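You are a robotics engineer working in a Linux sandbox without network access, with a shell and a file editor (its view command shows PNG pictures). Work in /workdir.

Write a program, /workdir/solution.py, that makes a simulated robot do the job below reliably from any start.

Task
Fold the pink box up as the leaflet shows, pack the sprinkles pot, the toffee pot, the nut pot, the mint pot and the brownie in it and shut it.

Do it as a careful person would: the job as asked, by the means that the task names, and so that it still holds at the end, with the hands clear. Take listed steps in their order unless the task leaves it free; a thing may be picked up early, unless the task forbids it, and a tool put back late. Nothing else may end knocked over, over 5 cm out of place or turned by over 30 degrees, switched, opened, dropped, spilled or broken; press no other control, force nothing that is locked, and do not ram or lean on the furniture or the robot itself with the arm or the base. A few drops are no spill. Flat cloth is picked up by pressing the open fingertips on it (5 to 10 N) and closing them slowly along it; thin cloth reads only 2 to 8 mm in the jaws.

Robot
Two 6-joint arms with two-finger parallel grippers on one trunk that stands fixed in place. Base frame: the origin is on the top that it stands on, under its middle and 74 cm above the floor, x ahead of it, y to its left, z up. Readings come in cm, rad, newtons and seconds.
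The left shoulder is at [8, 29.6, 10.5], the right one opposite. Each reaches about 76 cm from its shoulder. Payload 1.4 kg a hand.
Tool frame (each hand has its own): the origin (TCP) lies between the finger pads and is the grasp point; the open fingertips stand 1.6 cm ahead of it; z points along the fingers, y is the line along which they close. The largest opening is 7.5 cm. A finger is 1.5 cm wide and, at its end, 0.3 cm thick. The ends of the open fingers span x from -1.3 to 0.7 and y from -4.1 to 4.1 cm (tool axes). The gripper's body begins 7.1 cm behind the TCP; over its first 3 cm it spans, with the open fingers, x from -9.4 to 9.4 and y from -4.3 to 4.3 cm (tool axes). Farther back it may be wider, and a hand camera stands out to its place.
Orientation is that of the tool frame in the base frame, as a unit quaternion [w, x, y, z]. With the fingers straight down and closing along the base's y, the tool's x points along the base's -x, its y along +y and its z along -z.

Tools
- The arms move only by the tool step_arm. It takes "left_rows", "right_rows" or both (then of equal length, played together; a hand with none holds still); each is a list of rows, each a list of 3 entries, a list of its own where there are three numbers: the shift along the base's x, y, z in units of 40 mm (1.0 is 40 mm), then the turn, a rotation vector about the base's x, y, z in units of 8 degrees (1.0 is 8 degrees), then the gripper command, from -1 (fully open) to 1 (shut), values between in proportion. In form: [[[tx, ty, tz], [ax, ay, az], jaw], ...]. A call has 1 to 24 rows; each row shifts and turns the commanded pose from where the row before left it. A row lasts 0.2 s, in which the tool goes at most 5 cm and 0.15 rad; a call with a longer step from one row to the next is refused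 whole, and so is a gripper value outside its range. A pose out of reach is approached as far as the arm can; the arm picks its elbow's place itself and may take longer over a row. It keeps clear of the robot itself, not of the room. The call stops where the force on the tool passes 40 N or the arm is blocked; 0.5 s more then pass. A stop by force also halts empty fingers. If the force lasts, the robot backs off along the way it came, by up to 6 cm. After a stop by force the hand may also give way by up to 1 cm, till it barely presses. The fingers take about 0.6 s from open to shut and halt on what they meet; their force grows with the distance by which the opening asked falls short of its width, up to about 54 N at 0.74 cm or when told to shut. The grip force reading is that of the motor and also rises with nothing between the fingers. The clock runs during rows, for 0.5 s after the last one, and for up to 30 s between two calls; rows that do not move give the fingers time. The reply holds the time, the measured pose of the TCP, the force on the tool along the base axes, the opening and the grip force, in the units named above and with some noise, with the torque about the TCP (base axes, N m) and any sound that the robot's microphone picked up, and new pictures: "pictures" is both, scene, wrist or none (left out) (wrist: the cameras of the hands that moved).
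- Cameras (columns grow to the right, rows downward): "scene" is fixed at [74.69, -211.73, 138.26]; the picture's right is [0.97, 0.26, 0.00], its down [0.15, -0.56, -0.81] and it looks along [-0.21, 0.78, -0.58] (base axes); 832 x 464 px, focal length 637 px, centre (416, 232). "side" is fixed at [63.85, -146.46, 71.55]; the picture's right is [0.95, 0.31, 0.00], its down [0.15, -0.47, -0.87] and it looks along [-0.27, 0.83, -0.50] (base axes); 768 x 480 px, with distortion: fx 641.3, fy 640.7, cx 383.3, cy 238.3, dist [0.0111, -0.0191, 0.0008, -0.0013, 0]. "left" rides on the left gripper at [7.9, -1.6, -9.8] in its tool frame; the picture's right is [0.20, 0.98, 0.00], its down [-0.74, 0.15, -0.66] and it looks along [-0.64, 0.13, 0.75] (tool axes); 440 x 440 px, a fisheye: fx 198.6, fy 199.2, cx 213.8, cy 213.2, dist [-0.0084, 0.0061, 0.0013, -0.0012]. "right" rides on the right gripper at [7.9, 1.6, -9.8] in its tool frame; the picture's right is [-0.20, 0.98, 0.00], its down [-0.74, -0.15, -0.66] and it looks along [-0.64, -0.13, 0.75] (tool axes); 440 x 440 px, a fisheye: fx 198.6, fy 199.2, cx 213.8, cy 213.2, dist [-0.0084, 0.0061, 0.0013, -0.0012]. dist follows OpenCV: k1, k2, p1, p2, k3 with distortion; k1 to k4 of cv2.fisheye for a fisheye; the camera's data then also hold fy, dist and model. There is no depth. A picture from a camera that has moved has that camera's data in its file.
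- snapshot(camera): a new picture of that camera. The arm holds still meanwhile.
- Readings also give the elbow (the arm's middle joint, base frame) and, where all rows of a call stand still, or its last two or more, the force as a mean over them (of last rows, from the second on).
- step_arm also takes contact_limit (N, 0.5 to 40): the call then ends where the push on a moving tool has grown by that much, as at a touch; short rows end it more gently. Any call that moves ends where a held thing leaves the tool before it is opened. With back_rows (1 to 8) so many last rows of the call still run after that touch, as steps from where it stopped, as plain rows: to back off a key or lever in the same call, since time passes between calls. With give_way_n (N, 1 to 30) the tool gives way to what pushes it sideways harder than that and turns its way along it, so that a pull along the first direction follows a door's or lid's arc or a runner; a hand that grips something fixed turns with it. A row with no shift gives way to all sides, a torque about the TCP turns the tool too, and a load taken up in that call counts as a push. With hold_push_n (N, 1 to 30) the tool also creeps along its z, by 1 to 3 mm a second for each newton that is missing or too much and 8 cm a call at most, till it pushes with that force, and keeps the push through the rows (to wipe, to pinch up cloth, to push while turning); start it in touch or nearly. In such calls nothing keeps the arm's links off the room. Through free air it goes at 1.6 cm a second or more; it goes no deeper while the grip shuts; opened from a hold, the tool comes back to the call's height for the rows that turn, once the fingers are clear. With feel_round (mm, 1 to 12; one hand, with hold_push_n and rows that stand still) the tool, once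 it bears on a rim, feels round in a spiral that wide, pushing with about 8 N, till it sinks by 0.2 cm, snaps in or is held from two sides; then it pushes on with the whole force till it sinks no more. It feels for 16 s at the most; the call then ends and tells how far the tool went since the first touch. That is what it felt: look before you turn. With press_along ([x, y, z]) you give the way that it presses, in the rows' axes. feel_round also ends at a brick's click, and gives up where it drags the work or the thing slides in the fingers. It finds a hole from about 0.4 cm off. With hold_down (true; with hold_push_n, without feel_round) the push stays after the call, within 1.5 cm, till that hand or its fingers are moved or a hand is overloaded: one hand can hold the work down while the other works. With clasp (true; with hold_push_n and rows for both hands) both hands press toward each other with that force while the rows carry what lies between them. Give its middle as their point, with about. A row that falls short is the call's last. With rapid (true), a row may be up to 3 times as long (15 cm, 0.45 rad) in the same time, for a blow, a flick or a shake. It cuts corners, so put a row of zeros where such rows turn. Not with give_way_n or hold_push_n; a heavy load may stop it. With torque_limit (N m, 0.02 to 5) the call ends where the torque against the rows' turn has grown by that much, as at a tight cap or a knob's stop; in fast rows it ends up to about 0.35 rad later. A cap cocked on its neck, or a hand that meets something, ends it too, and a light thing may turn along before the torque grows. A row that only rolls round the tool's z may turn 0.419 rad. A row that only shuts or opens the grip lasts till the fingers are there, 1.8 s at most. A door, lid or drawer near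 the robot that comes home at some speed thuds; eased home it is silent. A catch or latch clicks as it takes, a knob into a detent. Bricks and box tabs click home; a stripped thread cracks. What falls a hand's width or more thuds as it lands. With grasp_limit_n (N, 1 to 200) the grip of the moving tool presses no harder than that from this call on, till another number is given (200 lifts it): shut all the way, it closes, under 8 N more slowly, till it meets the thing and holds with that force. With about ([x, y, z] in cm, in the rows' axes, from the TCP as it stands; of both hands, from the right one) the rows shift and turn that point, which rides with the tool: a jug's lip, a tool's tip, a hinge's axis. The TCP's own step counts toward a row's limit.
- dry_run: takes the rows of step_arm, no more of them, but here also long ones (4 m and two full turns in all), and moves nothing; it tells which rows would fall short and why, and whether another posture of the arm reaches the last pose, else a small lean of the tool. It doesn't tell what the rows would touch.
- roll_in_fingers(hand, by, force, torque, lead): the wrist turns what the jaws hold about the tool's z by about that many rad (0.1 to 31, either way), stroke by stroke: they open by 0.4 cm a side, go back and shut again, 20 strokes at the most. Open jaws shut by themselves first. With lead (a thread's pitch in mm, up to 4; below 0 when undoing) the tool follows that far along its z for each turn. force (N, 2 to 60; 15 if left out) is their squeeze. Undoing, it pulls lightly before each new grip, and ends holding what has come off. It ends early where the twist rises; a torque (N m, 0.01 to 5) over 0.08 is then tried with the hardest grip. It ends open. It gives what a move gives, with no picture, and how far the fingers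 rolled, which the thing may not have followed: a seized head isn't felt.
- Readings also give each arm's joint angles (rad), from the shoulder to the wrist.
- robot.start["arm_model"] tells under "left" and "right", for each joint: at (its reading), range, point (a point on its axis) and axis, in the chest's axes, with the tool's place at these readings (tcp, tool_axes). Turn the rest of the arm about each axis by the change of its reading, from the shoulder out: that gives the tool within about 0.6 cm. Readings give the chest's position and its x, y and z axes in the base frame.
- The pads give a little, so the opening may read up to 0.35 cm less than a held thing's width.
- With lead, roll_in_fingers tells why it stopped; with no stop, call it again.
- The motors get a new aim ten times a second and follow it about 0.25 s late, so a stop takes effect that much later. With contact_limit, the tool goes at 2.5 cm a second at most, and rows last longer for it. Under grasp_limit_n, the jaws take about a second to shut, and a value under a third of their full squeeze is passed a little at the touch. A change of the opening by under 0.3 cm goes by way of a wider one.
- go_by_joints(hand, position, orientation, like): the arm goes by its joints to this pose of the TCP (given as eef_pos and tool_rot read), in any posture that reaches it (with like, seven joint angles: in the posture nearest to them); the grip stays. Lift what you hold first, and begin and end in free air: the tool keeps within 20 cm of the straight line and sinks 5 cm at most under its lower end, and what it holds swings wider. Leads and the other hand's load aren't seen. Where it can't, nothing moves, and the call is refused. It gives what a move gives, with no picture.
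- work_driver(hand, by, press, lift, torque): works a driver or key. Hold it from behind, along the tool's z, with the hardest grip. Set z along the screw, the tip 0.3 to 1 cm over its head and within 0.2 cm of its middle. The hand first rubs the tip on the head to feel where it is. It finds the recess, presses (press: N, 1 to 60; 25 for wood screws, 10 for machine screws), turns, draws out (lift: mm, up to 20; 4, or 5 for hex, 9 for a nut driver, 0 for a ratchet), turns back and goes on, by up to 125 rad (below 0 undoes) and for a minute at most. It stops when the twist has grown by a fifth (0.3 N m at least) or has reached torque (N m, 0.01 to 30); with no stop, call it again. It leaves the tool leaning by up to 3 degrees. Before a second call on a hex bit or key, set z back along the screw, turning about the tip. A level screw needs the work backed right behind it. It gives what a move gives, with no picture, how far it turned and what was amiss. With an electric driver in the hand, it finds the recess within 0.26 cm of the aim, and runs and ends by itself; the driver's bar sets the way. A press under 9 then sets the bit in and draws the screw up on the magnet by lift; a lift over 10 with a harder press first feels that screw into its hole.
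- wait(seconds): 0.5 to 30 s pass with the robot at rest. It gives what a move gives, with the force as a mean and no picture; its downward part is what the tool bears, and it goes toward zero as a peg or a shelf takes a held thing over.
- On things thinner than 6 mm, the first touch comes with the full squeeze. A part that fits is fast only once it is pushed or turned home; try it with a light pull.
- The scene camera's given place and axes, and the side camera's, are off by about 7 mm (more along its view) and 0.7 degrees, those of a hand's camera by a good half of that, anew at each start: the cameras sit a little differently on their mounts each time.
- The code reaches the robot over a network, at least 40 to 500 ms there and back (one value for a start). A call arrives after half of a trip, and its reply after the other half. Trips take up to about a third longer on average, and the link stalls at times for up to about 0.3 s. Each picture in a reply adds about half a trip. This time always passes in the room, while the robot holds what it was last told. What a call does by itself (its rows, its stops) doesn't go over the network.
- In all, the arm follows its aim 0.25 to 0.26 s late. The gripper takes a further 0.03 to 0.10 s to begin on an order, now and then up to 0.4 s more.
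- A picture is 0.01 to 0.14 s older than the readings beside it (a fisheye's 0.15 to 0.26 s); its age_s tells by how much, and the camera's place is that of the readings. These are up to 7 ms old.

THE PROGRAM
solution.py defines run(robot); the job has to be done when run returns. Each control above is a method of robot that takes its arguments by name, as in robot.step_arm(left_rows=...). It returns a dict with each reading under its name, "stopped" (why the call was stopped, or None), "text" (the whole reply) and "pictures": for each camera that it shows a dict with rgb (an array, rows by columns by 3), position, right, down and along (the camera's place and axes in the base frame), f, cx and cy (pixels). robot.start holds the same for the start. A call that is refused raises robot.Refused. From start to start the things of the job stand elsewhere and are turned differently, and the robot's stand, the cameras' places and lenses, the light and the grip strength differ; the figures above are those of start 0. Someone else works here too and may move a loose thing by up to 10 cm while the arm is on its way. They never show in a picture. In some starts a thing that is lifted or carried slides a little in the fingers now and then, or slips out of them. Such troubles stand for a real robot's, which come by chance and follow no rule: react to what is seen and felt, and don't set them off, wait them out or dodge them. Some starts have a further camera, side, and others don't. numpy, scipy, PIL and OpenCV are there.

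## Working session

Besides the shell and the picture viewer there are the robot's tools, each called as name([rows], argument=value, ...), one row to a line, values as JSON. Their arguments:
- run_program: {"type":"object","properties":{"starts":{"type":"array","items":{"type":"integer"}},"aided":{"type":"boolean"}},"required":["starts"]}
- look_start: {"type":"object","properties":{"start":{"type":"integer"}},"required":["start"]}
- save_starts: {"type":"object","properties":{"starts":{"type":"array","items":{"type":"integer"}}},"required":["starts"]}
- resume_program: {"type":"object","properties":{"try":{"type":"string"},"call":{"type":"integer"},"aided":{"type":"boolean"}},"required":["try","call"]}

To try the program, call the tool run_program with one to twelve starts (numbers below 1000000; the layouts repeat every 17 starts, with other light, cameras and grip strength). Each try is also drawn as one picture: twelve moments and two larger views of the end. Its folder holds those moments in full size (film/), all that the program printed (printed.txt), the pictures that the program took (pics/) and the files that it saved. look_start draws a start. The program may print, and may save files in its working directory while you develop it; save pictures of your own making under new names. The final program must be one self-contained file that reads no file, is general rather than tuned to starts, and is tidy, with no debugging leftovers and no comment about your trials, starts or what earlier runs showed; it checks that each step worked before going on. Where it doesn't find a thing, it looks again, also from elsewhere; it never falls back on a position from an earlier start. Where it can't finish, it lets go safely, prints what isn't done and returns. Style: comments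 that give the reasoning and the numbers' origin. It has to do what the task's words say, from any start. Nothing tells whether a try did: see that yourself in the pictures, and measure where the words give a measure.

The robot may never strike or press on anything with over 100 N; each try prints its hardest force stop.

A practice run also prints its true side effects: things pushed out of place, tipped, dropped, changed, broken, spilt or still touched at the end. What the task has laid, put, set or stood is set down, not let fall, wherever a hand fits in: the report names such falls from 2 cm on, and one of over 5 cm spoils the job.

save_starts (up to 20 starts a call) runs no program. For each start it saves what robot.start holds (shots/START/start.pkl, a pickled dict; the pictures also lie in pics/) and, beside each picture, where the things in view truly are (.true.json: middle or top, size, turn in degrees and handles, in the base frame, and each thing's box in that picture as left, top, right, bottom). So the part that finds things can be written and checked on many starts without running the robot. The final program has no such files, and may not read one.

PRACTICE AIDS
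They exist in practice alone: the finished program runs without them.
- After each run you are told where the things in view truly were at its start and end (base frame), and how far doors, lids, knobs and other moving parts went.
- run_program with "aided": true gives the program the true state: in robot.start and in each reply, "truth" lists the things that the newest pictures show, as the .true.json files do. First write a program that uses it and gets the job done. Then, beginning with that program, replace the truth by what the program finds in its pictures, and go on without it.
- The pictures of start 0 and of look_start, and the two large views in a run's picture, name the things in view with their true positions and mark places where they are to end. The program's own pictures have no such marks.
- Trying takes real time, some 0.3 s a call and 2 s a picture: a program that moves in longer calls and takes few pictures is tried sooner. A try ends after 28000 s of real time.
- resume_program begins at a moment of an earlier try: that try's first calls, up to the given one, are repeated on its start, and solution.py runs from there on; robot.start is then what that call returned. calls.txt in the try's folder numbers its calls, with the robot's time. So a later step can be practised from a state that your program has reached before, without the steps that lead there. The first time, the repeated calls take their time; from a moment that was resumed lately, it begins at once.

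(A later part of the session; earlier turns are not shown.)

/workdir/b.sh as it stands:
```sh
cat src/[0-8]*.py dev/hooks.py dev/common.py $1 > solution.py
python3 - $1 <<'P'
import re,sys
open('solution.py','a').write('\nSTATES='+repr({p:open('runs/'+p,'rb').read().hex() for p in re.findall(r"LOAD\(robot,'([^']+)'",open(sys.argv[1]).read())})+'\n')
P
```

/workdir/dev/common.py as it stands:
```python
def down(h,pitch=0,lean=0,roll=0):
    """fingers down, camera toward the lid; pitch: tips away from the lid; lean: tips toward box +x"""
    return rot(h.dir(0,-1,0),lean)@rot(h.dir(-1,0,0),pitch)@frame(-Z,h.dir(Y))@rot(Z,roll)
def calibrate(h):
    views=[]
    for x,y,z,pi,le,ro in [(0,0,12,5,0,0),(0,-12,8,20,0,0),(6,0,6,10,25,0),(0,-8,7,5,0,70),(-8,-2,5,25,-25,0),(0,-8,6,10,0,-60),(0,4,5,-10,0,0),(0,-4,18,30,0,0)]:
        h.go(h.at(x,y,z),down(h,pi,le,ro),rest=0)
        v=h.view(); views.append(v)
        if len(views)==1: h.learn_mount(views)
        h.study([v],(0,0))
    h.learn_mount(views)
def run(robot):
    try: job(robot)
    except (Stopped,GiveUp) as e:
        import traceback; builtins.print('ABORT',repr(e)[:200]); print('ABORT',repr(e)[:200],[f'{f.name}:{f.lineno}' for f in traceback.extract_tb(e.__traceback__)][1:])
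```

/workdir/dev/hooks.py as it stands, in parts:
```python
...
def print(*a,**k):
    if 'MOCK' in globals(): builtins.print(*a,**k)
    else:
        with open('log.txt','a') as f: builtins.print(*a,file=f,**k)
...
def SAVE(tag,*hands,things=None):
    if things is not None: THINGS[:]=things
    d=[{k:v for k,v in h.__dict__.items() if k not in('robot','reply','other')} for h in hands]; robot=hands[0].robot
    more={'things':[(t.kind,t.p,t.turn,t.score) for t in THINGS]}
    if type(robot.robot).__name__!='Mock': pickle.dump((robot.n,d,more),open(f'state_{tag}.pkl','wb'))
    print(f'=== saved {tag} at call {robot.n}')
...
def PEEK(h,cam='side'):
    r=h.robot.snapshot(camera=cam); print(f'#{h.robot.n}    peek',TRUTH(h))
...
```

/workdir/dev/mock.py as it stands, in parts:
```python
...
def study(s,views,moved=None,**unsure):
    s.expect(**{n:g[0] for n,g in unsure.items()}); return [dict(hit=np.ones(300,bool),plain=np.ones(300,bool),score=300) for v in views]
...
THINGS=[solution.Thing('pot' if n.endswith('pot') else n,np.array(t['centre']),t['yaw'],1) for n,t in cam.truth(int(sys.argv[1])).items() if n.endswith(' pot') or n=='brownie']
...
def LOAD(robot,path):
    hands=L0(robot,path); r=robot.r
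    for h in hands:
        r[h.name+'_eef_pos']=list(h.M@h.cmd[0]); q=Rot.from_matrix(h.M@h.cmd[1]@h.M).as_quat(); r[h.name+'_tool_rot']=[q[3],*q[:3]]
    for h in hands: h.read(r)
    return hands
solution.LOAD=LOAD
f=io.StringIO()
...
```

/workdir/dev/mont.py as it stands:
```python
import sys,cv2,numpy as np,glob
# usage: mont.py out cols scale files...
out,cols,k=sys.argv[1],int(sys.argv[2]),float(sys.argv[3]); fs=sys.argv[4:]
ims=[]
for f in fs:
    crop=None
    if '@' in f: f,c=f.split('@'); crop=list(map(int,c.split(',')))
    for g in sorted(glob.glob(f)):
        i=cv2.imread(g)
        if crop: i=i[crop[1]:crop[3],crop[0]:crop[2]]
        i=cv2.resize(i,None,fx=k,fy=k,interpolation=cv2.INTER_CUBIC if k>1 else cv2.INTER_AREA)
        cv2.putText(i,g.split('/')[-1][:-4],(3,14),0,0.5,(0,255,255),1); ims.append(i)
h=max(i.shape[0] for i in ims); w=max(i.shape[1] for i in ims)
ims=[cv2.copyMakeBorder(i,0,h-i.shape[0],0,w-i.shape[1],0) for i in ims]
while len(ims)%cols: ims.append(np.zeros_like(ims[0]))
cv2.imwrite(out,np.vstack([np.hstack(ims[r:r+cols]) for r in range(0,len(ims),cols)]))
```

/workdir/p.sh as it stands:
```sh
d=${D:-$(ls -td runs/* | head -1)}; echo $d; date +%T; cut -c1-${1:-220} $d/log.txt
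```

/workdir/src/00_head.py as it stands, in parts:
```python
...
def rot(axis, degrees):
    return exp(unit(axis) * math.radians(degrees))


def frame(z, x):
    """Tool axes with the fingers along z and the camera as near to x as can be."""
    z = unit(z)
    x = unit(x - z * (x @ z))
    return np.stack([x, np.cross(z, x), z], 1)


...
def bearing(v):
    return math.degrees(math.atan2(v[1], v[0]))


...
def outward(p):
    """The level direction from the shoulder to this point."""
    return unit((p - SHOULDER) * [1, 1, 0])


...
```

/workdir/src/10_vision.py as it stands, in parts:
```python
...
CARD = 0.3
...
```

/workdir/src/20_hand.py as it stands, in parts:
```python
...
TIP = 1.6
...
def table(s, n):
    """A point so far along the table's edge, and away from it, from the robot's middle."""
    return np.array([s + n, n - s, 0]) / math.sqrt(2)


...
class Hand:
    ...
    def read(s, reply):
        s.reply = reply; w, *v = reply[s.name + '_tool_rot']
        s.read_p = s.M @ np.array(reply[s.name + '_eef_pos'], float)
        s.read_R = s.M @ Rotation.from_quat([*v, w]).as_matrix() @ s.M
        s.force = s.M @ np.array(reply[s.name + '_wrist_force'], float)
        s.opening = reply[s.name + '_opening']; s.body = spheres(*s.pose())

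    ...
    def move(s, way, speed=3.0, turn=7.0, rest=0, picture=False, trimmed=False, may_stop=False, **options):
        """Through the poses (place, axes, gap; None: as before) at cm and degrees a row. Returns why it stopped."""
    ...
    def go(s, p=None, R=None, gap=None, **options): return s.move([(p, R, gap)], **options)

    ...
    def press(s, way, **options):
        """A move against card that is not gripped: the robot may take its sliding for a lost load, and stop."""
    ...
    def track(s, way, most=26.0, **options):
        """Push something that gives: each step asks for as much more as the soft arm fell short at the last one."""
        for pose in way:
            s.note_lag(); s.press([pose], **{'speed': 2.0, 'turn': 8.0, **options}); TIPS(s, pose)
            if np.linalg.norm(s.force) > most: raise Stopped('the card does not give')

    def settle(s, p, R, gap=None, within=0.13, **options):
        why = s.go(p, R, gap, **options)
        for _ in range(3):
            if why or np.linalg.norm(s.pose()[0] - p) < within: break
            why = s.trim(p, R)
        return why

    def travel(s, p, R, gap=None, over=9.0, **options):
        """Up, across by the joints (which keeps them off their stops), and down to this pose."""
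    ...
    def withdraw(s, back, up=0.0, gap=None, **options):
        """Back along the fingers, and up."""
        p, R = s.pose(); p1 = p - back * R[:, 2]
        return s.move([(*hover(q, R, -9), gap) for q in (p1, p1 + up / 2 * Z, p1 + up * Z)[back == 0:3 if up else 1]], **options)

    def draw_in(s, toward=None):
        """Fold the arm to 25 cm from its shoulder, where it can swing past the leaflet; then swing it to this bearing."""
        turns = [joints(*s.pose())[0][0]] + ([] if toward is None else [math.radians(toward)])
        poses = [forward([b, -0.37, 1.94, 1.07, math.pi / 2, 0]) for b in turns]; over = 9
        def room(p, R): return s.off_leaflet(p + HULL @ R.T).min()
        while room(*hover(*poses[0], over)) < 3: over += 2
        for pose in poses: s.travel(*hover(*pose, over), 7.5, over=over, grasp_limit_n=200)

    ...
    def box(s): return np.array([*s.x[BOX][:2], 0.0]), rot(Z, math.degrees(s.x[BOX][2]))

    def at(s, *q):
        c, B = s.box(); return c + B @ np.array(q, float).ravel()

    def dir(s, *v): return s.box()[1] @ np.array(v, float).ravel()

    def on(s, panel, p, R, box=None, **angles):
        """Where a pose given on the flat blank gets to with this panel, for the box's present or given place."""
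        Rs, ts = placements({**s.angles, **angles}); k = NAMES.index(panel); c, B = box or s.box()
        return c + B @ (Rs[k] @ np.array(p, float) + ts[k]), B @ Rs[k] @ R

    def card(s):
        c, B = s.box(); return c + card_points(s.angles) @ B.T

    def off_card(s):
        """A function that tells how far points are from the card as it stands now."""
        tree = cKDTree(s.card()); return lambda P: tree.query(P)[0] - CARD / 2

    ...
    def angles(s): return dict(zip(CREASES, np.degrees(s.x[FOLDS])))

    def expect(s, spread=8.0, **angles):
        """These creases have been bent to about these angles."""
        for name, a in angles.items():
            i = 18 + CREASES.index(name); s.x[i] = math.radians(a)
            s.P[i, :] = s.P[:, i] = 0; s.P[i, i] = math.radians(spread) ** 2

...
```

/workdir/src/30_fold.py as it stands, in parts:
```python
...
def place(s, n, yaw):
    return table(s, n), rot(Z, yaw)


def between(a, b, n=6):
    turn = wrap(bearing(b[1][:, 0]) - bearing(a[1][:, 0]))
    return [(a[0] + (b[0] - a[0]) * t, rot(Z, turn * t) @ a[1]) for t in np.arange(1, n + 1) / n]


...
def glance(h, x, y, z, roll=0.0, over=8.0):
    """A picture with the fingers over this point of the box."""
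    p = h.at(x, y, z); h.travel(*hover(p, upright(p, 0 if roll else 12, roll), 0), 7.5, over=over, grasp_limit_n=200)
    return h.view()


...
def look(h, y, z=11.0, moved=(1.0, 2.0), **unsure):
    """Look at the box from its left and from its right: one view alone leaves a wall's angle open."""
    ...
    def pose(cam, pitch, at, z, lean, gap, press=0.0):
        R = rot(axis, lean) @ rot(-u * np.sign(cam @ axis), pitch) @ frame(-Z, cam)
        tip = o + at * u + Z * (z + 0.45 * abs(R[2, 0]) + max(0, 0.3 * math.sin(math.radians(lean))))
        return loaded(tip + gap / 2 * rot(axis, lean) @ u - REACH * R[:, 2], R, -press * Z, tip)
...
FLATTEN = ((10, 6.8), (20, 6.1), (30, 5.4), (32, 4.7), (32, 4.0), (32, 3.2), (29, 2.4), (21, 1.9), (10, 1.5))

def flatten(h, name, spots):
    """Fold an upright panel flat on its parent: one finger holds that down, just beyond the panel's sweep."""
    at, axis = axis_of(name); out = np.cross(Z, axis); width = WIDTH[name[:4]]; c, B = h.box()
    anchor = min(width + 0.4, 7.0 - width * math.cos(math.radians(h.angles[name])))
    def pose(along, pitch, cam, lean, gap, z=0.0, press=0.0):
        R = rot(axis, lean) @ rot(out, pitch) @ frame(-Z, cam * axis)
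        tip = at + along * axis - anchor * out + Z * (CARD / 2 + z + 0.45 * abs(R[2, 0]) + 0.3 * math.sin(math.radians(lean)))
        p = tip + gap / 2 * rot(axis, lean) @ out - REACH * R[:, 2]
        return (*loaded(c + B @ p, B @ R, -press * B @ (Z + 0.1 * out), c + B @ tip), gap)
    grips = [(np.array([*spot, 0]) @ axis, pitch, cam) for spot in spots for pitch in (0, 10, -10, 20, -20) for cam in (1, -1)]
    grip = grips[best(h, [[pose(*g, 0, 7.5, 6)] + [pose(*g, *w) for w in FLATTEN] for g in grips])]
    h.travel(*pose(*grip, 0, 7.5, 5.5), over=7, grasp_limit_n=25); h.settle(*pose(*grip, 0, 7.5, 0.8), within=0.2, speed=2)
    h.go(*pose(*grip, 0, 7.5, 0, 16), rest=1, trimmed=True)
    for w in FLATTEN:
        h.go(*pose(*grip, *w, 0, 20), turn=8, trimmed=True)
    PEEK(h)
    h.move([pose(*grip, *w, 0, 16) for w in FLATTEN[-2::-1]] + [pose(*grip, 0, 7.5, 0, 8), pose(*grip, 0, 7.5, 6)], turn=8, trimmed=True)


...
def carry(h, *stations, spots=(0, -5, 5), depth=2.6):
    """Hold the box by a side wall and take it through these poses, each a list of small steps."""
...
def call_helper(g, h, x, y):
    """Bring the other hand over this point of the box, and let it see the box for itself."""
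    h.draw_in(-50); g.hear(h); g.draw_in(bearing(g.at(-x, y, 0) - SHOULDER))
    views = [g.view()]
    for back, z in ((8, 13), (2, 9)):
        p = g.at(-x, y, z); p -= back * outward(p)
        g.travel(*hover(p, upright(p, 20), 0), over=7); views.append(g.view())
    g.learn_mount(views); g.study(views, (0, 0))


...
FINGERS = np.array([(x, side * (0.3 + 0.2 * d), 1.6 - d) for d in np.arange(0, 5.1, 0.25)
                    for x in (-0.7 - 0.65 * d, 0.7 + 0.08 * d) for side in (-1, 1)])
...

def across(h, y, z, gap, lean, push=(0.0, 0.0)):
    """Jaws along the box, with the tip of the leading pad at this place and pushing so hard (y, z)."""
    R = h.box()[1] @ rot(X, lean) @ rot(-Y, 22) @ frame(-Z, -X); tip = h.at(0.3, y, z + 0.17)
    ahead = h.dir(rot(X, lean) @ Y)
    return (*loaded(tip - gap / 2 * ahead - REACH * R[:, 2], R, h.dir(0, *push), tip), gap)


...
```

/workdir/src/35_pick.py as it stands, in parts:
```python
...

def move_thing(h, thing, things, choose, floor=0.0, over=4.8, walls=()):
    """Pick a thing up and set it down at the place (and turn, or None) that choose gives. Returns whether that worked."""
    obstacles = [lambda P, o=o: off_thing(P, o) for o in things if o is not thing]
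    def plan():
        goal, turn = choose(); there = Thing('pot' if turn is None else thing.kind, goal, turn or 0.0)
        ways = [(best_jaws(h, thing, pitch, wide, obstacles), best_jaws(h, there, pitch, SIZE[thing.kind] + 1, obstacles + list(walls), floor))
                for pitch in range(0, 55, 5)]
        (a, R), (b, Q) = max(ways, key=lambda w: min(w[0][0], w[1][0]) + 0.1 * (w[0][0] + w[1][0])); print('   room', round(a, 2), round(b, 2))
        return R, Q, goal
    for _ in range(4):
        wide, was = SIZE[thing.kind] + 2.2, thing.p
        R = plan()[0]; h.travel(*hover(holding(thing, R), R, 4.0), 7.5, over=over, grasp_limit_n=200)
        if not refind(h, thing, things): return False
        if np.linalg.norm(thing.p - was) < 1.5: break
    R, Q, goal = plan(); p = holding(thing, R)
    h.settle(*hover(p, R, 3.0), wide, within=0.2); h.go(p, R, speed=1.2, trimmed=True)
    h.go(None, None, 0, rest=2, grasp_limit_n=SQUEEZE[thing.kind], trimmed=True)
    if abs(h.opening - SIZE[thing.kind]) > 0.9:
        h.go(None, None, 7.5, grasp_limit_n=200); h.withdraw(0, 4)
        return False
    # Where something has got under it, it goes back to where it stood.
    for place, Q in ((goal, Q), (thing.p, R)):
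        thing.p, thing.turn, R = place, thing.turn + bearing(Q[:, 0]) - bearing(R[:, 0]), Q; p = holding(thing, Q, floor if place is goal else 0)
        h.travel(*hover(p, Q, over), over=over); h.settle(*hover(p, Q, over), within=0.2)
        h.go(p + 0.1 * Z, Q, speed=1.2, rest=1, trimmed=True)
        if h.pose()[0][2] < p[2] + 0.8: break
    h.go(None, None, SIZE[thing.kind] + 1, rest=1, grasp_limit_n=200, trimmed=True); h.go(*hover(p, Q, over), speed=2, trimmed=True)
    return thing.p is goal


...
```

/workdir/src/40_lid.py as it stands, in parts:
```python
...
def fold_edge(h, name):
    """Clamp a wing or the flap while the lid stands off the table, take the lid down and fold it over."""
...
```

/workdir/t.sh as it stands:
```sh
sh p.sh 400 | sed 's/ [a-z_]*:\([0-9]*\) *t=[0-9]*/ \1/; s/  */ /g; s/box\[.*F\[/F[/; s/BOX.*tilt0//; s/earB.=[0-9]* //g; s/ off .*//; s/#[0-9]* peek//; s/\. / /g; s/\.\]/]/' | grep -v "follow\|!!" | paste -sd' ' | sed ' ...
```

```bash
cd /workdir && python3 - <<'E'
def sub(f,a,b,n=1):
    s=open(f).read(); assert a in s,(f,a); open(f,'w').write(s.replace(a,b,n))
f='src/30_fold.py'
sub(f,'def flatten(h, name, spots):','def flatten(h, name, spots, steps=len(FLATTEN)):')
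sub(f,'anchor = min(width + 0.4, 7.0','anchor = min(width + 0.8, 7.0')
sub(f,'''    for w in FLATTEN:
        h.go(*pose(*grip, *w, 0, 20), turn=8, trimmed=True)
    PEEK(h)
    h.move([pose(*grip, *w, 0, 16) for w in FLATTEN[-2::-1]]''','''    for w in FLATTEN[:steps]:
        h.go(*pose(*grip, *w, 0, 20), turn=8, trimmed=True)
        if w[1] < 4.1: PEEK(h)
    h.move([pose(*grip, *w, 0, 16) for w in FLATTEN[steps - 2::-1]]''')
sub(f,'''    h.travel(*pose(*grip, 0, 7.5, 5.5), over=7, grasp_limit_n=25); h.settle(*pose(*grip, 0, 7.5, 0.8), within=0.2, speed=2)''','''    h.travel(*pose(*grip, 0, 7.5, 9), grasp_limit_n=25); h.settle(*pose(*grip, 0, 7.5, 0.8), within=0.2, speed=2)''')
sub(f,"pose(*grip, 0, 7.5, 8), pose" if False else "pose(*grip, 0, 7.5, 0, 8), pose(*grip, 0, 7.5, 6)]","pose(*grip, 0, 7.5, 0, 8), pose(*grip, 0, 7.5, 9)]")
sub(f,'for back, z in ((8, 13), (2, 9)):','for back, z in ((8, 14), (2, 10.5)):')
sub(f,'''def across(h, y, z, gap, lean, push=(0.0, 0.0)):''','''def across(h, y, z, gap, lean, push=(0.0, 0.0)):''')
E
cat >> src/40_lid.py <<'E'


# ---------------------------------------------------------------- packing
# The brownie stands in the middle, corners toward the walls; round it each pot is over 1 cm from it and from the wings' and the flap's way.
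SEATS = ((0, 0), (3.9, -4.7), (-3.9, -4.7), (3.9, 4.6), (-3.9, 4.6))


def pack(h, things):
    order = sorted(things, key=lambda t: (t.kind == 'pot', np.linalg.norm(t.p - h.at(0, 0, 0))))
    for thing, (x, y) in zip(order, SEATS):
        def seat(): return h.at(x, y, 0), bearing(h.dir(1, 1, 0)) if thing.kind == 'brownie' else None
        print('   packed', move_thing(h, thing, things, seat, CARD, 7.5, [h.off_card()])); PEEK(h)


# ---------------------------------------------------------------- shutting the lid
CLOSE = place(48, -3, 34)


def behind_lid(g, up, off=0.0):
    """The shut fingers against the outside of the lid, which stands at this angle to the table. At first its end rests on their back."""
    lid = max(min(10, (up - 18) / 3), up - 90)
    reach, pitch = np.interp(up, (12, 30, 90, 120, 170), (14.8, 14.2, 10, 9, 9.5)), np.interp(up, (30, 55, 130, 170), (33, 22, 22, 38))
    point, A = g.on('lid', (np.interp(up, (30, 90), (-5.5, -3)), 14.28 + reach, -off), np.eye(3), back=up - lid, lid=lid)
    ahead = rot(Z, np.interp(up, (50, 120), (-20, -8))) @ outward(point)
    R = frame(rot(np.cross(Z, ahead), pitch) @ ahead, -Z) @ rot(Z, 90)
    rim = (FINGERS - TIP * Z) @ R.T @ A
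    return point - rim[rim[:, 1] + reach < 17.3, 2].max() * A[:, 2] - TIP * R[:, 2], R, 0


def ramp(h, z=0.0, push=0.0):
    """One fingertip on the front wall holds the box. The other's back leans out over that wall, and leads the flap in behind it."""
    return across(h, -8.05, 5.45 + 0.45 + z, 0.5, 26, (0, -push))


def shut(h, g):
    call_helper(g, h, 3, 12); start = g.angles['back'] + g.angles['lid']
    p, R, _ = behind_lid(g, start, 0.5); g.travel(p - 4 * R[:, 2], R, 0, grasp_limit_n=200)
    h.study([glance(h, -2, -11, 11, 60)], (0.5, 1))
    h.travel(*ramp(h, 1.0), grasp_limit_n=200); h.settle(*ramp(h, 0.7), within=0.1)
    h.go(*ramp(h), speed=0.5, trimmed=True); h.press([ramp(h, 0, 10)], speed=0.5, turn=2, rest=1); PEEK(h)
    g.read(h.reply); g.settle(p - 3 * R[:, 2], R, within=0.2); g.go(p, R, speed=1.2, trimmed=True); PEEK(h)
    for ups in (np.linspace(start, 40, 5), np.arange(50, 91, 10), np.arange(100, 131, 10), (140, 150)):
        g.press([behind_lid(g, up) for up in ups], speed=1.2, turn=4); PEEK(h)
    for up in (155, 160, 165, 170):
        g.track([behind_lid(g, up)], speed=0.6); PEEK(h)
    h.read(g.reply); h.go(*ramp(h, 0.2), speed=0.5, turn=2, trimmed=True); h.withdraw(5, 2); PEEK(h)
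    for up in (175, 179, 183):
        g.track([behind_lid(g, up)], speed=0.6); PEEK(h)
    p, R = g.pose(); g.go(p + 1.5 * Z, R, speed=0.3); PEEK(h); g.go(p + 5 * Z, R, speed=1); PEEK(h)
    for hand in (h, g): hand.expect(1.5, back=89, lid=89, flap=90, wingL=90, wingR=90)
    g.draw_in()
E
cat > dev/e5.py <<'E'
def job(robot):
    h,g=LOAD(robot,'066_start26/state_b.pkl')
    look(h,20,15,moved=(1,2),back=(18,),lid=(0,))
    fold_edge(h,'flap'); flatten(h,'flap',((0,0),(3,0),(-3,0)),7); look(h,24,14,flap=(85,70),back=(15,))
    for name in ('wingL','wingR'): fold_edge(h,name)
    for name in ('wingL','wingR'): flatten(h,name,((0,23),(0,26))); look(h,24,14,**{name:(90,70)},back=(14,))
    SAVE('c',h,g)
    look(h,0,12); pack(h,THINGS); THINGS[:]=[]; look(h,0,12); SAVE('d',h,g)
    via=place(74,-3,42); carry(h,between(h.box(),via,3)+between(via,CLOSE),spots=(0,)); look(h,2,12,moved=(1.5,3)); SAVE('e',h,g)
    shut(h,g); look(h,0,13,lid=(89,70,50),back=(89,))
E
sh b.sh dev/e5.py && time python3 dev/mock.py 9
```

```text
plan fold_edge:1322 24 0.07
plan flatten:958 18 0.07
plan fold_edge:1322 26 0.07
plan fold_edge:1322 15 0.07
   !! margin -0.09 row 24 of 27 fold_edge:1323 [0.35 0.45 1.61 1.63 2.68 1.12] [ 0.03 -0.   -0.03 -0.06 -0.09 -0.01  0.07] [ 35.71 -33.01  13.29]
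plan flatten:958 0 0.3
plan flatten:958 1 0.3
   room 0.89 0.65
   room 0.07 0.63
   room 0.9 0.88
   room 0.9 0.88
   room 0.9 0.22
   room 0.06 0.22
   room 0.48 0.4
   room 0.48 0.4
   room 0.62 0.61
   !! other arm 2.5 row 38 of 39 right move_thing:1261
   room 0.7 0.61
   !! other arm 0.2 row 18 of 20 right move_thing:1261
   room 0.7 0.61
   !! other arm 0.9 row 0 of 1 right move_thing:1265
   !! other arm 1.5 row 0 of 2 right move_thing:1265
   !! other arm 2.1 row 0 of 1 right move_thing:1266
   !! other arm 0.2 row 1 of 35 right move_thing:1273
plan carry:1003 12 0.28
   !! margin -0.0 row 18 of 19 shut:1368 [-0.56  0.56  1.33  1.54  1.03 -1.11] [ 0.04  0.04  0.03  0.03 -0.  ] [ 36.42 -42.76   8.6 ]
   !! margin 0.01 row 0 of 1 shut:1368 [-0.56  0.56  1.34  1.53  1.03 -1.11] [0.01] [ 36.42 -42.76   8.3 ]
   !! margin 0.01 row 0 of 1 shut:1368 [-0.56  0.56  1.34  1.53  1.03 -1.11] [0.01] [ 36.42 -42.76   8.3 ]
   !! margin 0.01 row 0 of 1 shut:1368 [-0.56  0.56  1.34  1.53  1.03 -1.11] [0.01] [ 36.42 -42.76   8.3 ]
   !! margin 0.01 row 0 of 1 shut:1368 [-0.56  0.56  1.34  1.53  1.03 -1.11] [0.01] [ 36.42 -42.76   8.3 ]
   !! other arm 2.8 row 1 of 2 left shut:1372
   !! other arm 2.5 row 1 of 2 left shut:1372
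   !! other arm 2.5 row 1 of 2 left shut:1374
   !! other arm 2.5 row 0 of 2 left shut:1374
   !! other arm 2.6 row 0 of 2 left shut:1374
   !! other arm 2.8 row 0 of 2 left shut:1374
mock done
real	0m18.365s
user	0m18.229s
sys	0m0.300s
```

```bash
cd /workdir && python3 - <<'E'
def sub(f,a,b,n=1):
    s=open(f).read(); assert a in s,(f,a); open(f,'w').write(s.replace(a,b,n))
sub('src/30_fold.py','def across(h, y, z, gap, lean, push=(0.0, 0.0)):','def across(h, y, z, gap, lean, push=(0.0, 0.0), pitch=22):')
sub('src/30_fold.py','rot(X, lean) @ rot(-Y, 22) @','rot(X, lean) @ rot(-Y, pitch) @')
sub('src/40_lid.py','0.5, 26, (0, -push))','0.5, 26, (0, -push), 24)')
sub('src/40_lid.py','CLOSE = place(48, -3, 34)','CLOSE = place(47.3, -3.5, 33)')
sub('src/35_pick.py','for o in things if o is not thing]\n','for o in things if o is not thing] + [h.off_card()]\n')
sub('src/35_pick.py','obstacles + list(walls), floor)','obstacles, floor)'); sub('src/35_pick.py',', over=4.8, walls=())',', over=4.8)')
sub('src/40_lid.py',', 7.5, [h.off_card()])',', 7.5)')
sub('src/20_hand.py','tree = cKDTree(s.card()); return','card = s.card(); tree = cKDTree(card[card[:, 2] > 1].tolist() + [[0, 0, -99]]); return')
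sub('dev/mock.py','    for h in hands: h.read(r)\n','    for h in hands: h.read(r)\n    THINGS[:]=solution.THINGS\n')
sub('dev/e5.py','look(h,0,12); pack','g.draw_in(15); look(h,0,12); pack')
E
sh b.sh dev/e5.py && time python3 dev/mock.py 9
```

```text
plan fold_edge:1322 24 0.07
plan flatten:958 18 0.07
plan fold_edge:1322 26 0.07
plan fold_edge:1322 15 0.07
   !! margin -0.09 row 24 of 27 fold_edge:1323 [0.35 0.45 1.61 1.63 2.68 1.12] [ 0.03 -0.   -0.03 -0.06 -0.09 -0.01  0.07] [ 35.71 -33.01  13.29]
plan flatten:958 0 0.3
plan flatten:958 1 0.3
   room 0.89 0.86
   room 0.89 0.86
   room 0.9 0.88
   room 0.9 0.88
   room 0.51 0.89
   room 0.51 0.89
   room 0.48 0.4
   room 0.48 0.4
   room 0.62 0.61
   room 0.62 0.61
plan carry:1003 12 0.28
   !! other arm 2.8 row 1 of 2 left shut:1372
   !! other arm 2.6 row 1 of 2 left shut:1372
   !! other arm 2.6 row 0 of 2 left shut:1374
   !! other arm 2.6 row 0 of 2 left shut:1374
   !! other arm 2.7 row 0 of 2 left shut:1374
   !! other arm 2.9 row 0 of 2 left shut:1374
mock done
real	0m22.839s
user	0m22.764s
sys	0m0.272s
```

resume_program(try="066_start26", call=480, aided=true)

```text
start 26: the program ran to its end; ended at 1416 s after 194 calls; force stops 0; side effects: nut pot is still touched; picture: runs/069_start26/film.png
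truly, at the start (base frame, cm): pink box middle [27.6, -28.6, 0.2], turned 55.0 degrees; sprinkles pot middle [55.1, -45.6, 1.4], turned -38.0 degrees; pink box inside top [27.5, -28.5, 0.3], turned 55.0 degrees; toffee pot middle [20.1, 0.4, 1.4], turned -152.0 degrees; nut pot middle [35.6, -57.5, 1.4], turned 55.0 degrees; mint pot middle [42.3, -67.2, 1.4], turned -33.0 degrees; brownie middle [63.3, -55.0, 1.2], turned 154.0 degrees; black shaft seal middle [28.3, 15.6, 0.7], turned -43.0 degrees; pink box left side middle [21.1, -37.8, 0.2], turned to 0.0 degrees (shut 90.0, open 0.0); pink box left front ear middle [30.8, -44.5, 0.2], turned to -0.0 degrees (shut 90.0, open 0.0); pink box left back ear middle [11.6, -31.0, 0.2], turned to 0.0 degrees (shut 90.0, open 0.0); pink box front wall middle [37.2, -35.3, 0.2], turned to -0.0 degrees (shut 90.0, open 0.0); pink box wall top middle [39.6, -37.0, 0.2], turned to -0.0 degrees (shut 90.0, open 0.0); pink box inner wall middle [41.9, -38.6, 0.2], turned to 0.0 degrees (shut 90.0, open 0.0); pink box back wall middle [18.0, -21.8, 0.2], turned to -0.0 degrees (shut 90.0, open 0.0); pink box left lid wing middle [2.7, -23.6, 0.2], turned to 0.0 degrees (shut 90.0, open 0.0)
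truly, at the end (base frame, cm): pink box middle [48.8, -66.5, 0.2], turned 43.0 degrees; sprinkles pot middle [55.9, -67.9, 1.7], turned -47.0 degrees; pink box inside top [48.6, -66.4, 0.3], turned 43.0 degrees; toffee pot middle [23.0, 3.0, 1.4], turned 135.0 degrees; nut pot middle [57.3, -64.7, 7.8], turned 50.0 degrees; mint pot middle [64.4, -37.6, 1.4], turned 13.0 degrees; brownie middle [62.7, -54.5, 1.2], turned 154.0 degrees; pink box right side middle [55.1, -60.6, 2.7], turned to 89.3 degrees (shut 90.0, open 0.0); pink box wall top middle [54.8, -73.0, 5.3], turned to 89.5 degrees (shut 90.0, open 0.0); pink box inner wall middle [54.5, -72.7, 2.7], turned to 89.7 degrees (shut 90.0, open 0.0); pink box right back ear middle [47.1, -56.3, 2.7], turned to 94.5 degrees (shut 90.0, open 0.0); pink box front wall middle [55.0, -73.2, 2.7], turned to 89.4 degrees (shut 90.0, open 0.0); pink box back wall middle [40.8, -58.1, 0.9], turned to 15.9 degrees (shut 90.0, open 0.0); pink box left side middle [42.4, -72.5, 2.7], turned to 89.1 degrees (shut 90.0, open 0.0); pink box left back ear middle [38.5, -64.1, 2.7], turned to 90.1 degrees (shut 90.0, open 0.0); black shaft seal middle [28.3, 15.6, 0.7], turned -43.0 degrees
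truly, parts that move: pink box left side turns from 90 (shut) to 0 (open) degrees: 0 at the start, 0 to 89.2 on the way, 89.1 at the end; pink box left front ear turns from 90 (shut) to 0 (open) degrees: -0 at the start, -0 to 89.6 on the way, 89.6 at the end; pink box left back ear turns from 90 (shut) to 0 (open) degrees: 0 at the start, 0 to 90.3 on the way, 90.1 at the end; pink box front wall turns from 90 (shut) to 0 (open) degrees: -0 at the start, -0 to 89.4 on the way, 89.4 at the end; pink box wall top turns from 90 (shut) to 0 (open) degrees: -0 at the start, -0 to 89.5 on the way, 89.5 at the end; pink box inner wall turns from 90 (shut) to 0 (open) degrees: 0 at the start, 0 to 89.7 on the way, 89.7 at the end; pink box back wall turns from 90 (shut) to 0 (open) degrees: -0 at the start, -0 to 17.9 on the way, 15.9 at the end; pink box left lid wing turns from 90 (shut) to 0 (open) degrees: 0 at the start, 0 to 172 on the way, 97.3 at the end
ABORT Stopped('out of reach')
```

```bash
cd /workdir && sh p.sh 300 | grep -v "glance\|^plan" | grep "fit\|peek\|move_thing\|FAIL\|saved\|refind\|room\|packed\|ABORT\|!!" | sed 's/earB.=9. //g; s/side.=89//g; s/  */ /g; s/\. / /g; s/BOX.*tilt/t/' | cut -c1-190; ls runs/069_start26/pics | grep side.png | tr '\n' ' '
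```

```text
#485 fit r 132/151+163/195 103/141+200/258 box[ 48.3 -63.4] 48.0 back=18~0.5 lid=0~0.7 | T: t0 back=18 
#491 peek t0 back=18 
#493 peek t1 back=17 flap=21 
#495 peek t16 back=16 flap=123 
#499 peek t0 back=15 flap=64 lid=-2 
#504 fit r 114/130+141/164 101/116+146/234 box[ 48 -62.9] 47.5 flap=68~0.5 back=15~0.5 lid=-3~0.8 | T: t0 back=15 flap=64 lid=-2 
#516 peek t14 back=14 flap=120 
#518 peek t14 back=14 flap=132 
#520 peek t14 back=14 flap=147 
#526 fit r 116/124+117/148 93/110+187/243 box[ 48.1 -62.8] 47.8 flap=83~0.6 back=15~0.4 | T: t0 back=14 flap=78 lid=-2 
#533 peek t0 back=14 flap=78 lid=-2 
#535 peek t13 back=13 flap=78 lid=-4 wingL=20 wingR=3
#538 peek t14 back=15 flap=78 wingL=141
#542 peek t0 back=15 flap=78 lid=-2 wingL=69
#547 fit r 69/92+188/257 86/117+121/168 box[ 47.7 -64.3] 47.8 wingL=71~1.2 back=15~0.5 lid=-3~0.7 | T: t0 back=15 flap=78 lid=-2 wingL=69
 !! margin -0.06 row 24 of 27 fold_edge:1323 [0.33 0.42 1.64 1.59 2.69 1.09] [ 0.04 0.03 -0 -0.03 -0.06 0.04 0.13] [ 35.32 -33.96 13.32]
#554 peek t0 back=15 flap=78 lid=-2 wingL=69
#556 peek t18 back=13 flap=78 wingL=69 wingR=17
#559 peek t15 back=15 flap=66 wingL=69 wingR=142
#563 peek t0 back=14 flap=66 lid=-2 wingL=69 wingR=72
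#568 fit r 54/80+70/251 32/87+32/166 box[ 48.8 -63.4] 47.6 wingR=86~1.6 back=15~1.2 lid=-2~1.7 | T: t0 back=14 flap=66 lid=-2 wingL=69 wingR=72
#580 peek t14 back=14 flap=66 wingL=125 wingR=72
#582 peek t14 back=14 flap=66 wingL=138 wingR=72
#584 peek t14 back=14 flap=66 wingL=152 wingR=72
#586 peek t14 back=14 flap=66 wingL=162 wingR=72
#588 peek t14 back=14 flap=66 wingL=172 wingR=72
#594 fit r 36/51+49/246 32/58+58/215 box[ 48.6 -63.3] 46.9 wingL=94~0.9 back=20~1.0 | T: t0 back=14 flap=66 lid=-2 wingL=97 wingR=72
#606 peek t14 back=14 flap=66 wingL=97 wingR=126
#608 peek t14 back=14 flap=66 wingL=97 wingR=139
#610 peek t14 back=14 flap=66 wingL=97 wingR=152
#612 peek t14 back=14 flap=66 wingL=97 wingR=164
#614 peek t14 back=14 flap=66 wingL=97 wingR=172
#620 fit r 41/57+87/200 38/50+86/264 box[ 48.9 -63.6] 47.1 wingR=93~0.8 back=14~0.8 | T: t0 back=14 flap=66 lid=-2 wingL=97 wingR=98
=== saved c at call 620
#626 fit r 14/23+86/206 14/21+104/212 box[ 49.1 -64.4] 47.0 | T: t0 back=14 earFR=90 front=89 inner=90 top=90
 room 0.89 0.86
#627r move_thing:1261 t=1332 box[15.56 -3.62 4.82] err[ 0.03 0.01 -0.49] r[ 0.9 -0.6 -0.5] F[-2 5 -1.] o=7.51/7.50 g=0.0 
 refind brownie(83.7,4.9,147|0.83) [brownie(83.1,4.8,154|0.96), pot(77.5,12.9,-12|0.95)]
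 room 0.92 0.88
#629r move_thing:1265 t=1334 box[15.03 -2.87 3.18] err[-0.39 0.15 -1.16] r[ 1.7 0.2 -2 ] F[ 3 -5 0.] o=7.51/7.50 g=0.1 
#630r move_thing:1265 t=1335 box[15.5 -3.2 4.43] err[-0.31 -0.04 -1.06] r[ 1.5 0.4 -1.2] F[ 2 -6 0.] o=7.51/7.50 g=0.1 
#631r move_thing:1265 t=1336 box[15.43 -3.04 4.35] err[-0.29 -0.07 -1.05] r[ 1.4 0.5 -0.3] F[ 3 -6 0.] o=7.51/7.50 g=0.1 
#632r move_thing:1265 t=1338 box[15.75 -3.6 3.12] err[ 0.03 -0.63 -0.1 ] r[-0.8 -0.2 -0.2] F[-2 5 -1.] o=7.51/7.50 g=0.1 
#633r move_thing:1266 t=1341 box[15.6 -3.48 2.98] err[-0.13 -0.51 -0.25] r[-0.3 -0.1 -0.3] F[ 1 -4 5.] o=4.91/0.00 g=12.5 
#634r move_thing:1273 t=1344 box[-0.42 0.15 7.76] err[-0.21 -0.04 -1.14] r[ 1.5 0.8 -1.4] F[ 0 -3 -0.] o=4.91/0.00 g=12.0 
#635r move_thing:1273 t=1345 box[-0.38 0.19 7.88] err[-0.18 -0.01 -1.02] r[ 1.5 0.6 -1.2] F[-1 -6 0.] o=4.91/0.00 g=12.2 
#636r move_thing:1273 t=1346 box[-0.2 0.25 8.79] err[-0.18 0.05 -1.13] r[ 1.6 0.7 -1 ] F[-0 -6 1.] o=4.91/0.00 g=11.9 
#637r move_thing:1274 t=1349 box[-0.1 0.16 3.5 ] err[-0.08 -0.04 -0.08] r[ 1.1 -0.3 -0.7] F[0 6 5.] o=4.94/0.00 g=6.5 
#638r move_thing:1273 t=1351 box[15.71 -3.42 8.28] err[ 0.3 -0.4 -0.55] r[-0.4 -0.4 0.4] F[-0 1 -1.] o=4.94/0.00 g=6.9 
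#639r move_thing:1273 t=1352 box[15.54 -3.07 7.89] err[ 0.13 -0.06 -0.95] r[ 0.7 -0.2 0.2] F[ 1 -1 -1.] o=4.94/0.00 g=6.8 
#640r move_thing:1273 t=1354 box[15.29 -2.88 8.8 ] err[ 0.01 0.08 -0.99] r[ 1.1 -0 0 ] F[-0 -1 -2.] o=4.94/0.00 g=6.8 
#641r move_thing:1274 t=1356 box[15.2 -2.88 2.91] err[-0.09 0.08 -0.31] r[ 0.7 -0.1 -0.1] F[-1 4 1.] o=4.94/0.00 g=6.7 
#642r move_thing:1276 t=1358 box[15.34 -3.36 2.98] err[ 0.05 -0.4 -0.24] r[ 0.1 -0.4 -0.1] F[-1 5 -0.] o=5.96/6.00 g=0.1 
#643r move_thing:1276 t=1359 box[15.36 -3.27 8.91] err[ 0.07 -0.31 -0.87] r[ 0.2 -0.3 -0.1] F[ 1 -1 -0.] o=5.96/6.00 g=0.1 
 packed False
#644 peek t0 back=14 front=89 inner=90 top=90
 room 0.9 0.88
#645r move_thing:1261 t=1363 box[22.18 8.86 4.79] err[-0.47 0.54 -0.51] r[ 1.9 0.9 -1.1] F[ 0 -1 1.] o=7.45/7.50 g=0.1 
 refind pot(71.5,11.7,-6|0.95) [pot(70.1,10.9,-12|0.94), pot(71.8,17.2,-12|0.84), pot(76.6,13.4,-12|0.84), brownie(80.9,4.9,150|0.76)]
 room 0.9 0.88
#647r move_thing:1261 t=1367 box[21.5 9.94 4.74] err[-0.42 0.22 -0.56] r[ 2 1 -1.] F[-1 0 0.] o=7.45/7.50 g=0.1 
 refind pot(70.1,10.9,-12|0.94) [pot(70.1,11.0,-12|0.91), pot(76.5,13.5,-12|0.79), brownie(71.7,17.0,112|0.77), pot(64.8,-2.1,-12|0.76)]
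 room 0.89 0.88
#649r move_thing:1265 t=1371 box[21.57 9.52 3.87] err[-0.38 -0.16 -0.43] r[ 0.9 0.4 -2 ] F[-1 0 2.] o=6.79/6.80 g=0.1 
#650r move_thing:1265 t=1372 box[22.06 9.67 3.95] err[-0.27 -0.17 -0.78] r[ 1.3 0.6 -1.2] F[ 2 -2 0.] o=6.79/6.80 g=0.1 
#651r move_thing:1265 t=1373 box[22 9.75 4.13] err[-0.22 -0.1 -0.95] r[ 1.6 0.8 -0.3] F[ 2 -4 -0.] o=6.79/6.80 g=0.1 
#652r move_thing:1265 t=1374 box[21.94 9.88 2.78] err[-0.28 0.04 -0.44] r[ 1.2 0.8 -0.3] F[0 1 2.] o=6.79/6.80 g=0.1 
#653r move_thing:1266 t=1378 box[22.06 9.64 2.8 ] err[-0.16 -0.2 -0.41] r[ 0.6 0.4 -0.4] F[-1 3 -0.] o=4.5/0.00 g=9.7 
#654r move_thing:1273 t=1380 box[ 3.51 -4.74 8.58] err[-0.24 -0.32 -0.23] r[ 0.1 0.3 -1.2] F[0 0 1.] o=4.5/0.00 g=9.7 
#655r move_thing:1273 t=1381 box[ 3.53 -4.73 8.53] err[-0.22 -0.31 -0.28] r[ 0.3 0.3 -1.1] F[-0 -0 0.] o=4.5/0.00 g=10.2 
#656r move_thing:1273 t=1383 box[ 3.71 -4.14 8.1 ] err[-0.25 -0.03 -0.99] r[ 1.6 0.2 -1.1] F[ 0 1 -2.] o=4.5/0.00 g=10.0 
#657r move_thing:1273 t=1384 box[ 3.76 -4.26 8.61] err[-0.24 0.13 -1.18] r[ 2.1 0.2 -0.9] F[-0 0 -2.] o=4.5/0.00 g=10.1 
#658r move_thing:1273 t=1385 box[ 3.78 -4.71 9.45] err[-0.21 -0.16 -0.54] r[ 1.1 0 -0.9] F[ 0 5 -2.] o=4.5/0.00 g=9.3 
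#659r move_thing:1274 t=1387 box[ 3.75 -4.59 3.36] err[-0.24 -0.04 -0.66] r[ 1.7 0 -0.7] F[ 1 -3 0.] o=4.5/0.00 g=10.0 
#660r move_thing:1276 t=1388 box[ 3.8 -4.59 3 ] err[-0.19 -0.04 -1.02] r[ 1.5 0 -0.7] F[ 0 -3 -0.] o=5.57/5.60 g=0.0 
#661r move_thing:1276 t=1390 box[ 3.89 -5.07 9.78] err[-0.11 -0.53 -0.21] r[-0.6 -0.2 -0.7] F[-1 6 -2.] o=5.57/5.60 g=0.1 
 packed True
#662 peek t0 back=14 front=89 inner=90 top=90
 room 0.28 0.88
#663r move_thing:1261 t=1394 box[24.64 3.02 4.93] err[ 0.13 -0.3 -0.37] r[ 0.1 -0.8 0.4] F[-3 4 -1.] o=7.51/7.50 g=0.0 
 refind pot(76.5,13.5,-12|0.79) [pot(72.2,17.8,-12|0.96), pot(76.7,14.2,-12|0.94)]
 room 0.22 0.89
#665r move_thing:1265 t=1398 box[24.63 2.94 3.5 ] err[-0.47 -0.06 -0.98] r[ 1.2 0.7 -2.2] F[-1 -1 -0.] o=6.79/6.80 g=0.0 
#666r move_thing:1265 t=1400 box[25.22 2.93 4.42] err[-0.35 -0.12 -1.05] r[ 1.4 0.4 -1.4] F[-0 -1 -1.] o=6.79/6.80 g=0.0 
#667r move_thing:1265 t=1401 box[25.63 2.32 3.39] err[ 0.06 -0.73 -0.05] r[-0.9 -1 -1 ] F[-4 6 -0.] o=6.79/6.80 g=0.0 
#668r move_thing:1266 t=1404 box[25.39 2.75 2.88] err[-0.18 -0.3 -0.57] r[ 0.3 -0.3 -0.9] F[-3 4 0.] o=4.36/0.00 g=12.0 
#669r move_thing:1273 t=1408 box[-3.76 -5.15 8.64] err[ 0 -0.7 -0.34] r[-1.1 -0.4 0.1] F[ 1 -2 1.] o=4.36/0.00 g=11.8 
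#670r move_thing:1273 t=1409 box[-3.81 -4.86 8.69] err[-0.05 -0.41 -0.29] r[-0.3 -0.3 0 ] F[-1 2 0.] o=4.33/0.00 g=11.5 
#671r move_thing:1273 t=1410 box[-3.74 -4.11 8.1 ] err[-0.03 -0.07 -1.18] r[ 1.2 -0.6 0.1] F[-1 -5 0.] o=4.33/0.00 g=11.1 
#672r move_thing:1273 t=1411 box[-3.71 -4.4 9.05] err[ 0.01 -0.01 -1.11] r[ 1.4 -0.7 0.1] F[ 0 -5 -0.] o=4.33/0.00 g=11.5 
#673r move_thing:1274 t=1414 box[-3.85 -4.33 3.62] err[-0.12 0.06 -0.42] r[ 0.9 -0.4 -0.1] F[-0 7 1.] o=4.12/0.00 g=9.7 
#674r move_thing:1273 t=1416 box[ 5.14 -3.92 8.89] err[0 0 0.] r[0 0 0.] F[-1 -1 -1.] o=4.11/0.00 g=9.9 ["right hand out of reach, approached as far as the arm can: row 6 (row 6: the arm can
ABORT Stopped('out of reach') ['job:1542', 'pack:1341', 'move_thing:1273', 'travel:556', 'move:506']
553_side.png 555_side.png 557_side.png 561_side.png 579_side.png 581_side.png 583_side.png 597_side.png 599_side.png 602_side.png 606_side.png 618_side.png 620_side.png 624_side.png 628_side.png 645_side.png 647_side.png 649_side.png 651_side.png 653_side.png 672_side.png 674_side.png 676_side.png 678_side.png 680_side.png 711_side.png 729_side.png 
```

```bash
cd /workdir && grep -n "BOX" runs/069_start26/log.txt | tail -5 | sed 's/.*#\([0-9]*\).*BOX/\1 BOX/' | cut -c1-60; ls runs/069_start26/pics | grep png | tail -9 | tr '\n' ' '; python3 dev/mont.py m.png 3 0.9 'runs/069_start26/pics/7[12]*_side.png@300,170,700,440' 'runs/069_start26/film/*1[12]*.png' ; ls runs/069_start26/film; tail -3 runs/069_start26/log.txt | cut -c1-600
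```

```text
614 BOX[49.6,-62.9,2.3] 48 tilt14 back=14 earBL=90 earBR=94 
620 BOX[49.7,-63.2,0.2] 48 tilt0 back=14 earBL=90 earBR=94 f
626 BOX[49.7,-63.2,0.2] 48 tilt0 back=14 earBL=90 earBR=94 e
644 BOX[49.7,-63.2,0.2] 48 tilt0 back=14 earBL=90 earBR=94 f
662 BOX[49.7,-63.2,0.2] 48 tilt0 back=14 earBL=90 earBR=94 f
686_right.png 690_right.png 692_right.png 695_right.png 711_side.png 713_right.png 715_right.png 729_side.png 731_right.png 00_1021s.png
01_1075s.png
02_1075s.png
03_1132s.png
04_1192s.png
05_1192s.png
06_1261s.png
07_1261s.png
08_1332s.png
09_1404s.png
10_1404s.png
11_1416s.png
#673r move_thing:1274 t=1414 box[-3.85 -4.33  3.62] err[-0.12  0.06 -0.42] r[ 0.9 -0.4 -0.1] F[-0.  7.  1.] o=4.12/0.00 g=9.7  
#674r move_thing:1273 t=1416 box[ 5.14 -3.92  8.89] err[0. 0. 0.] r[0. 0. 0.] F[-1. -1. -1.] o=4.11/0.00 g=9.9  ["right hand out of reach, approached as far as the arm can: row 6 (row 6: the arm can't take that pose from this posture; short by 0.9 cm and 0.017 rad"]
ABORT Stopped('out of reach') ['job:1542', 'pack:1341', 'move_thing:1273', 'travel:556', 'move:506']
```

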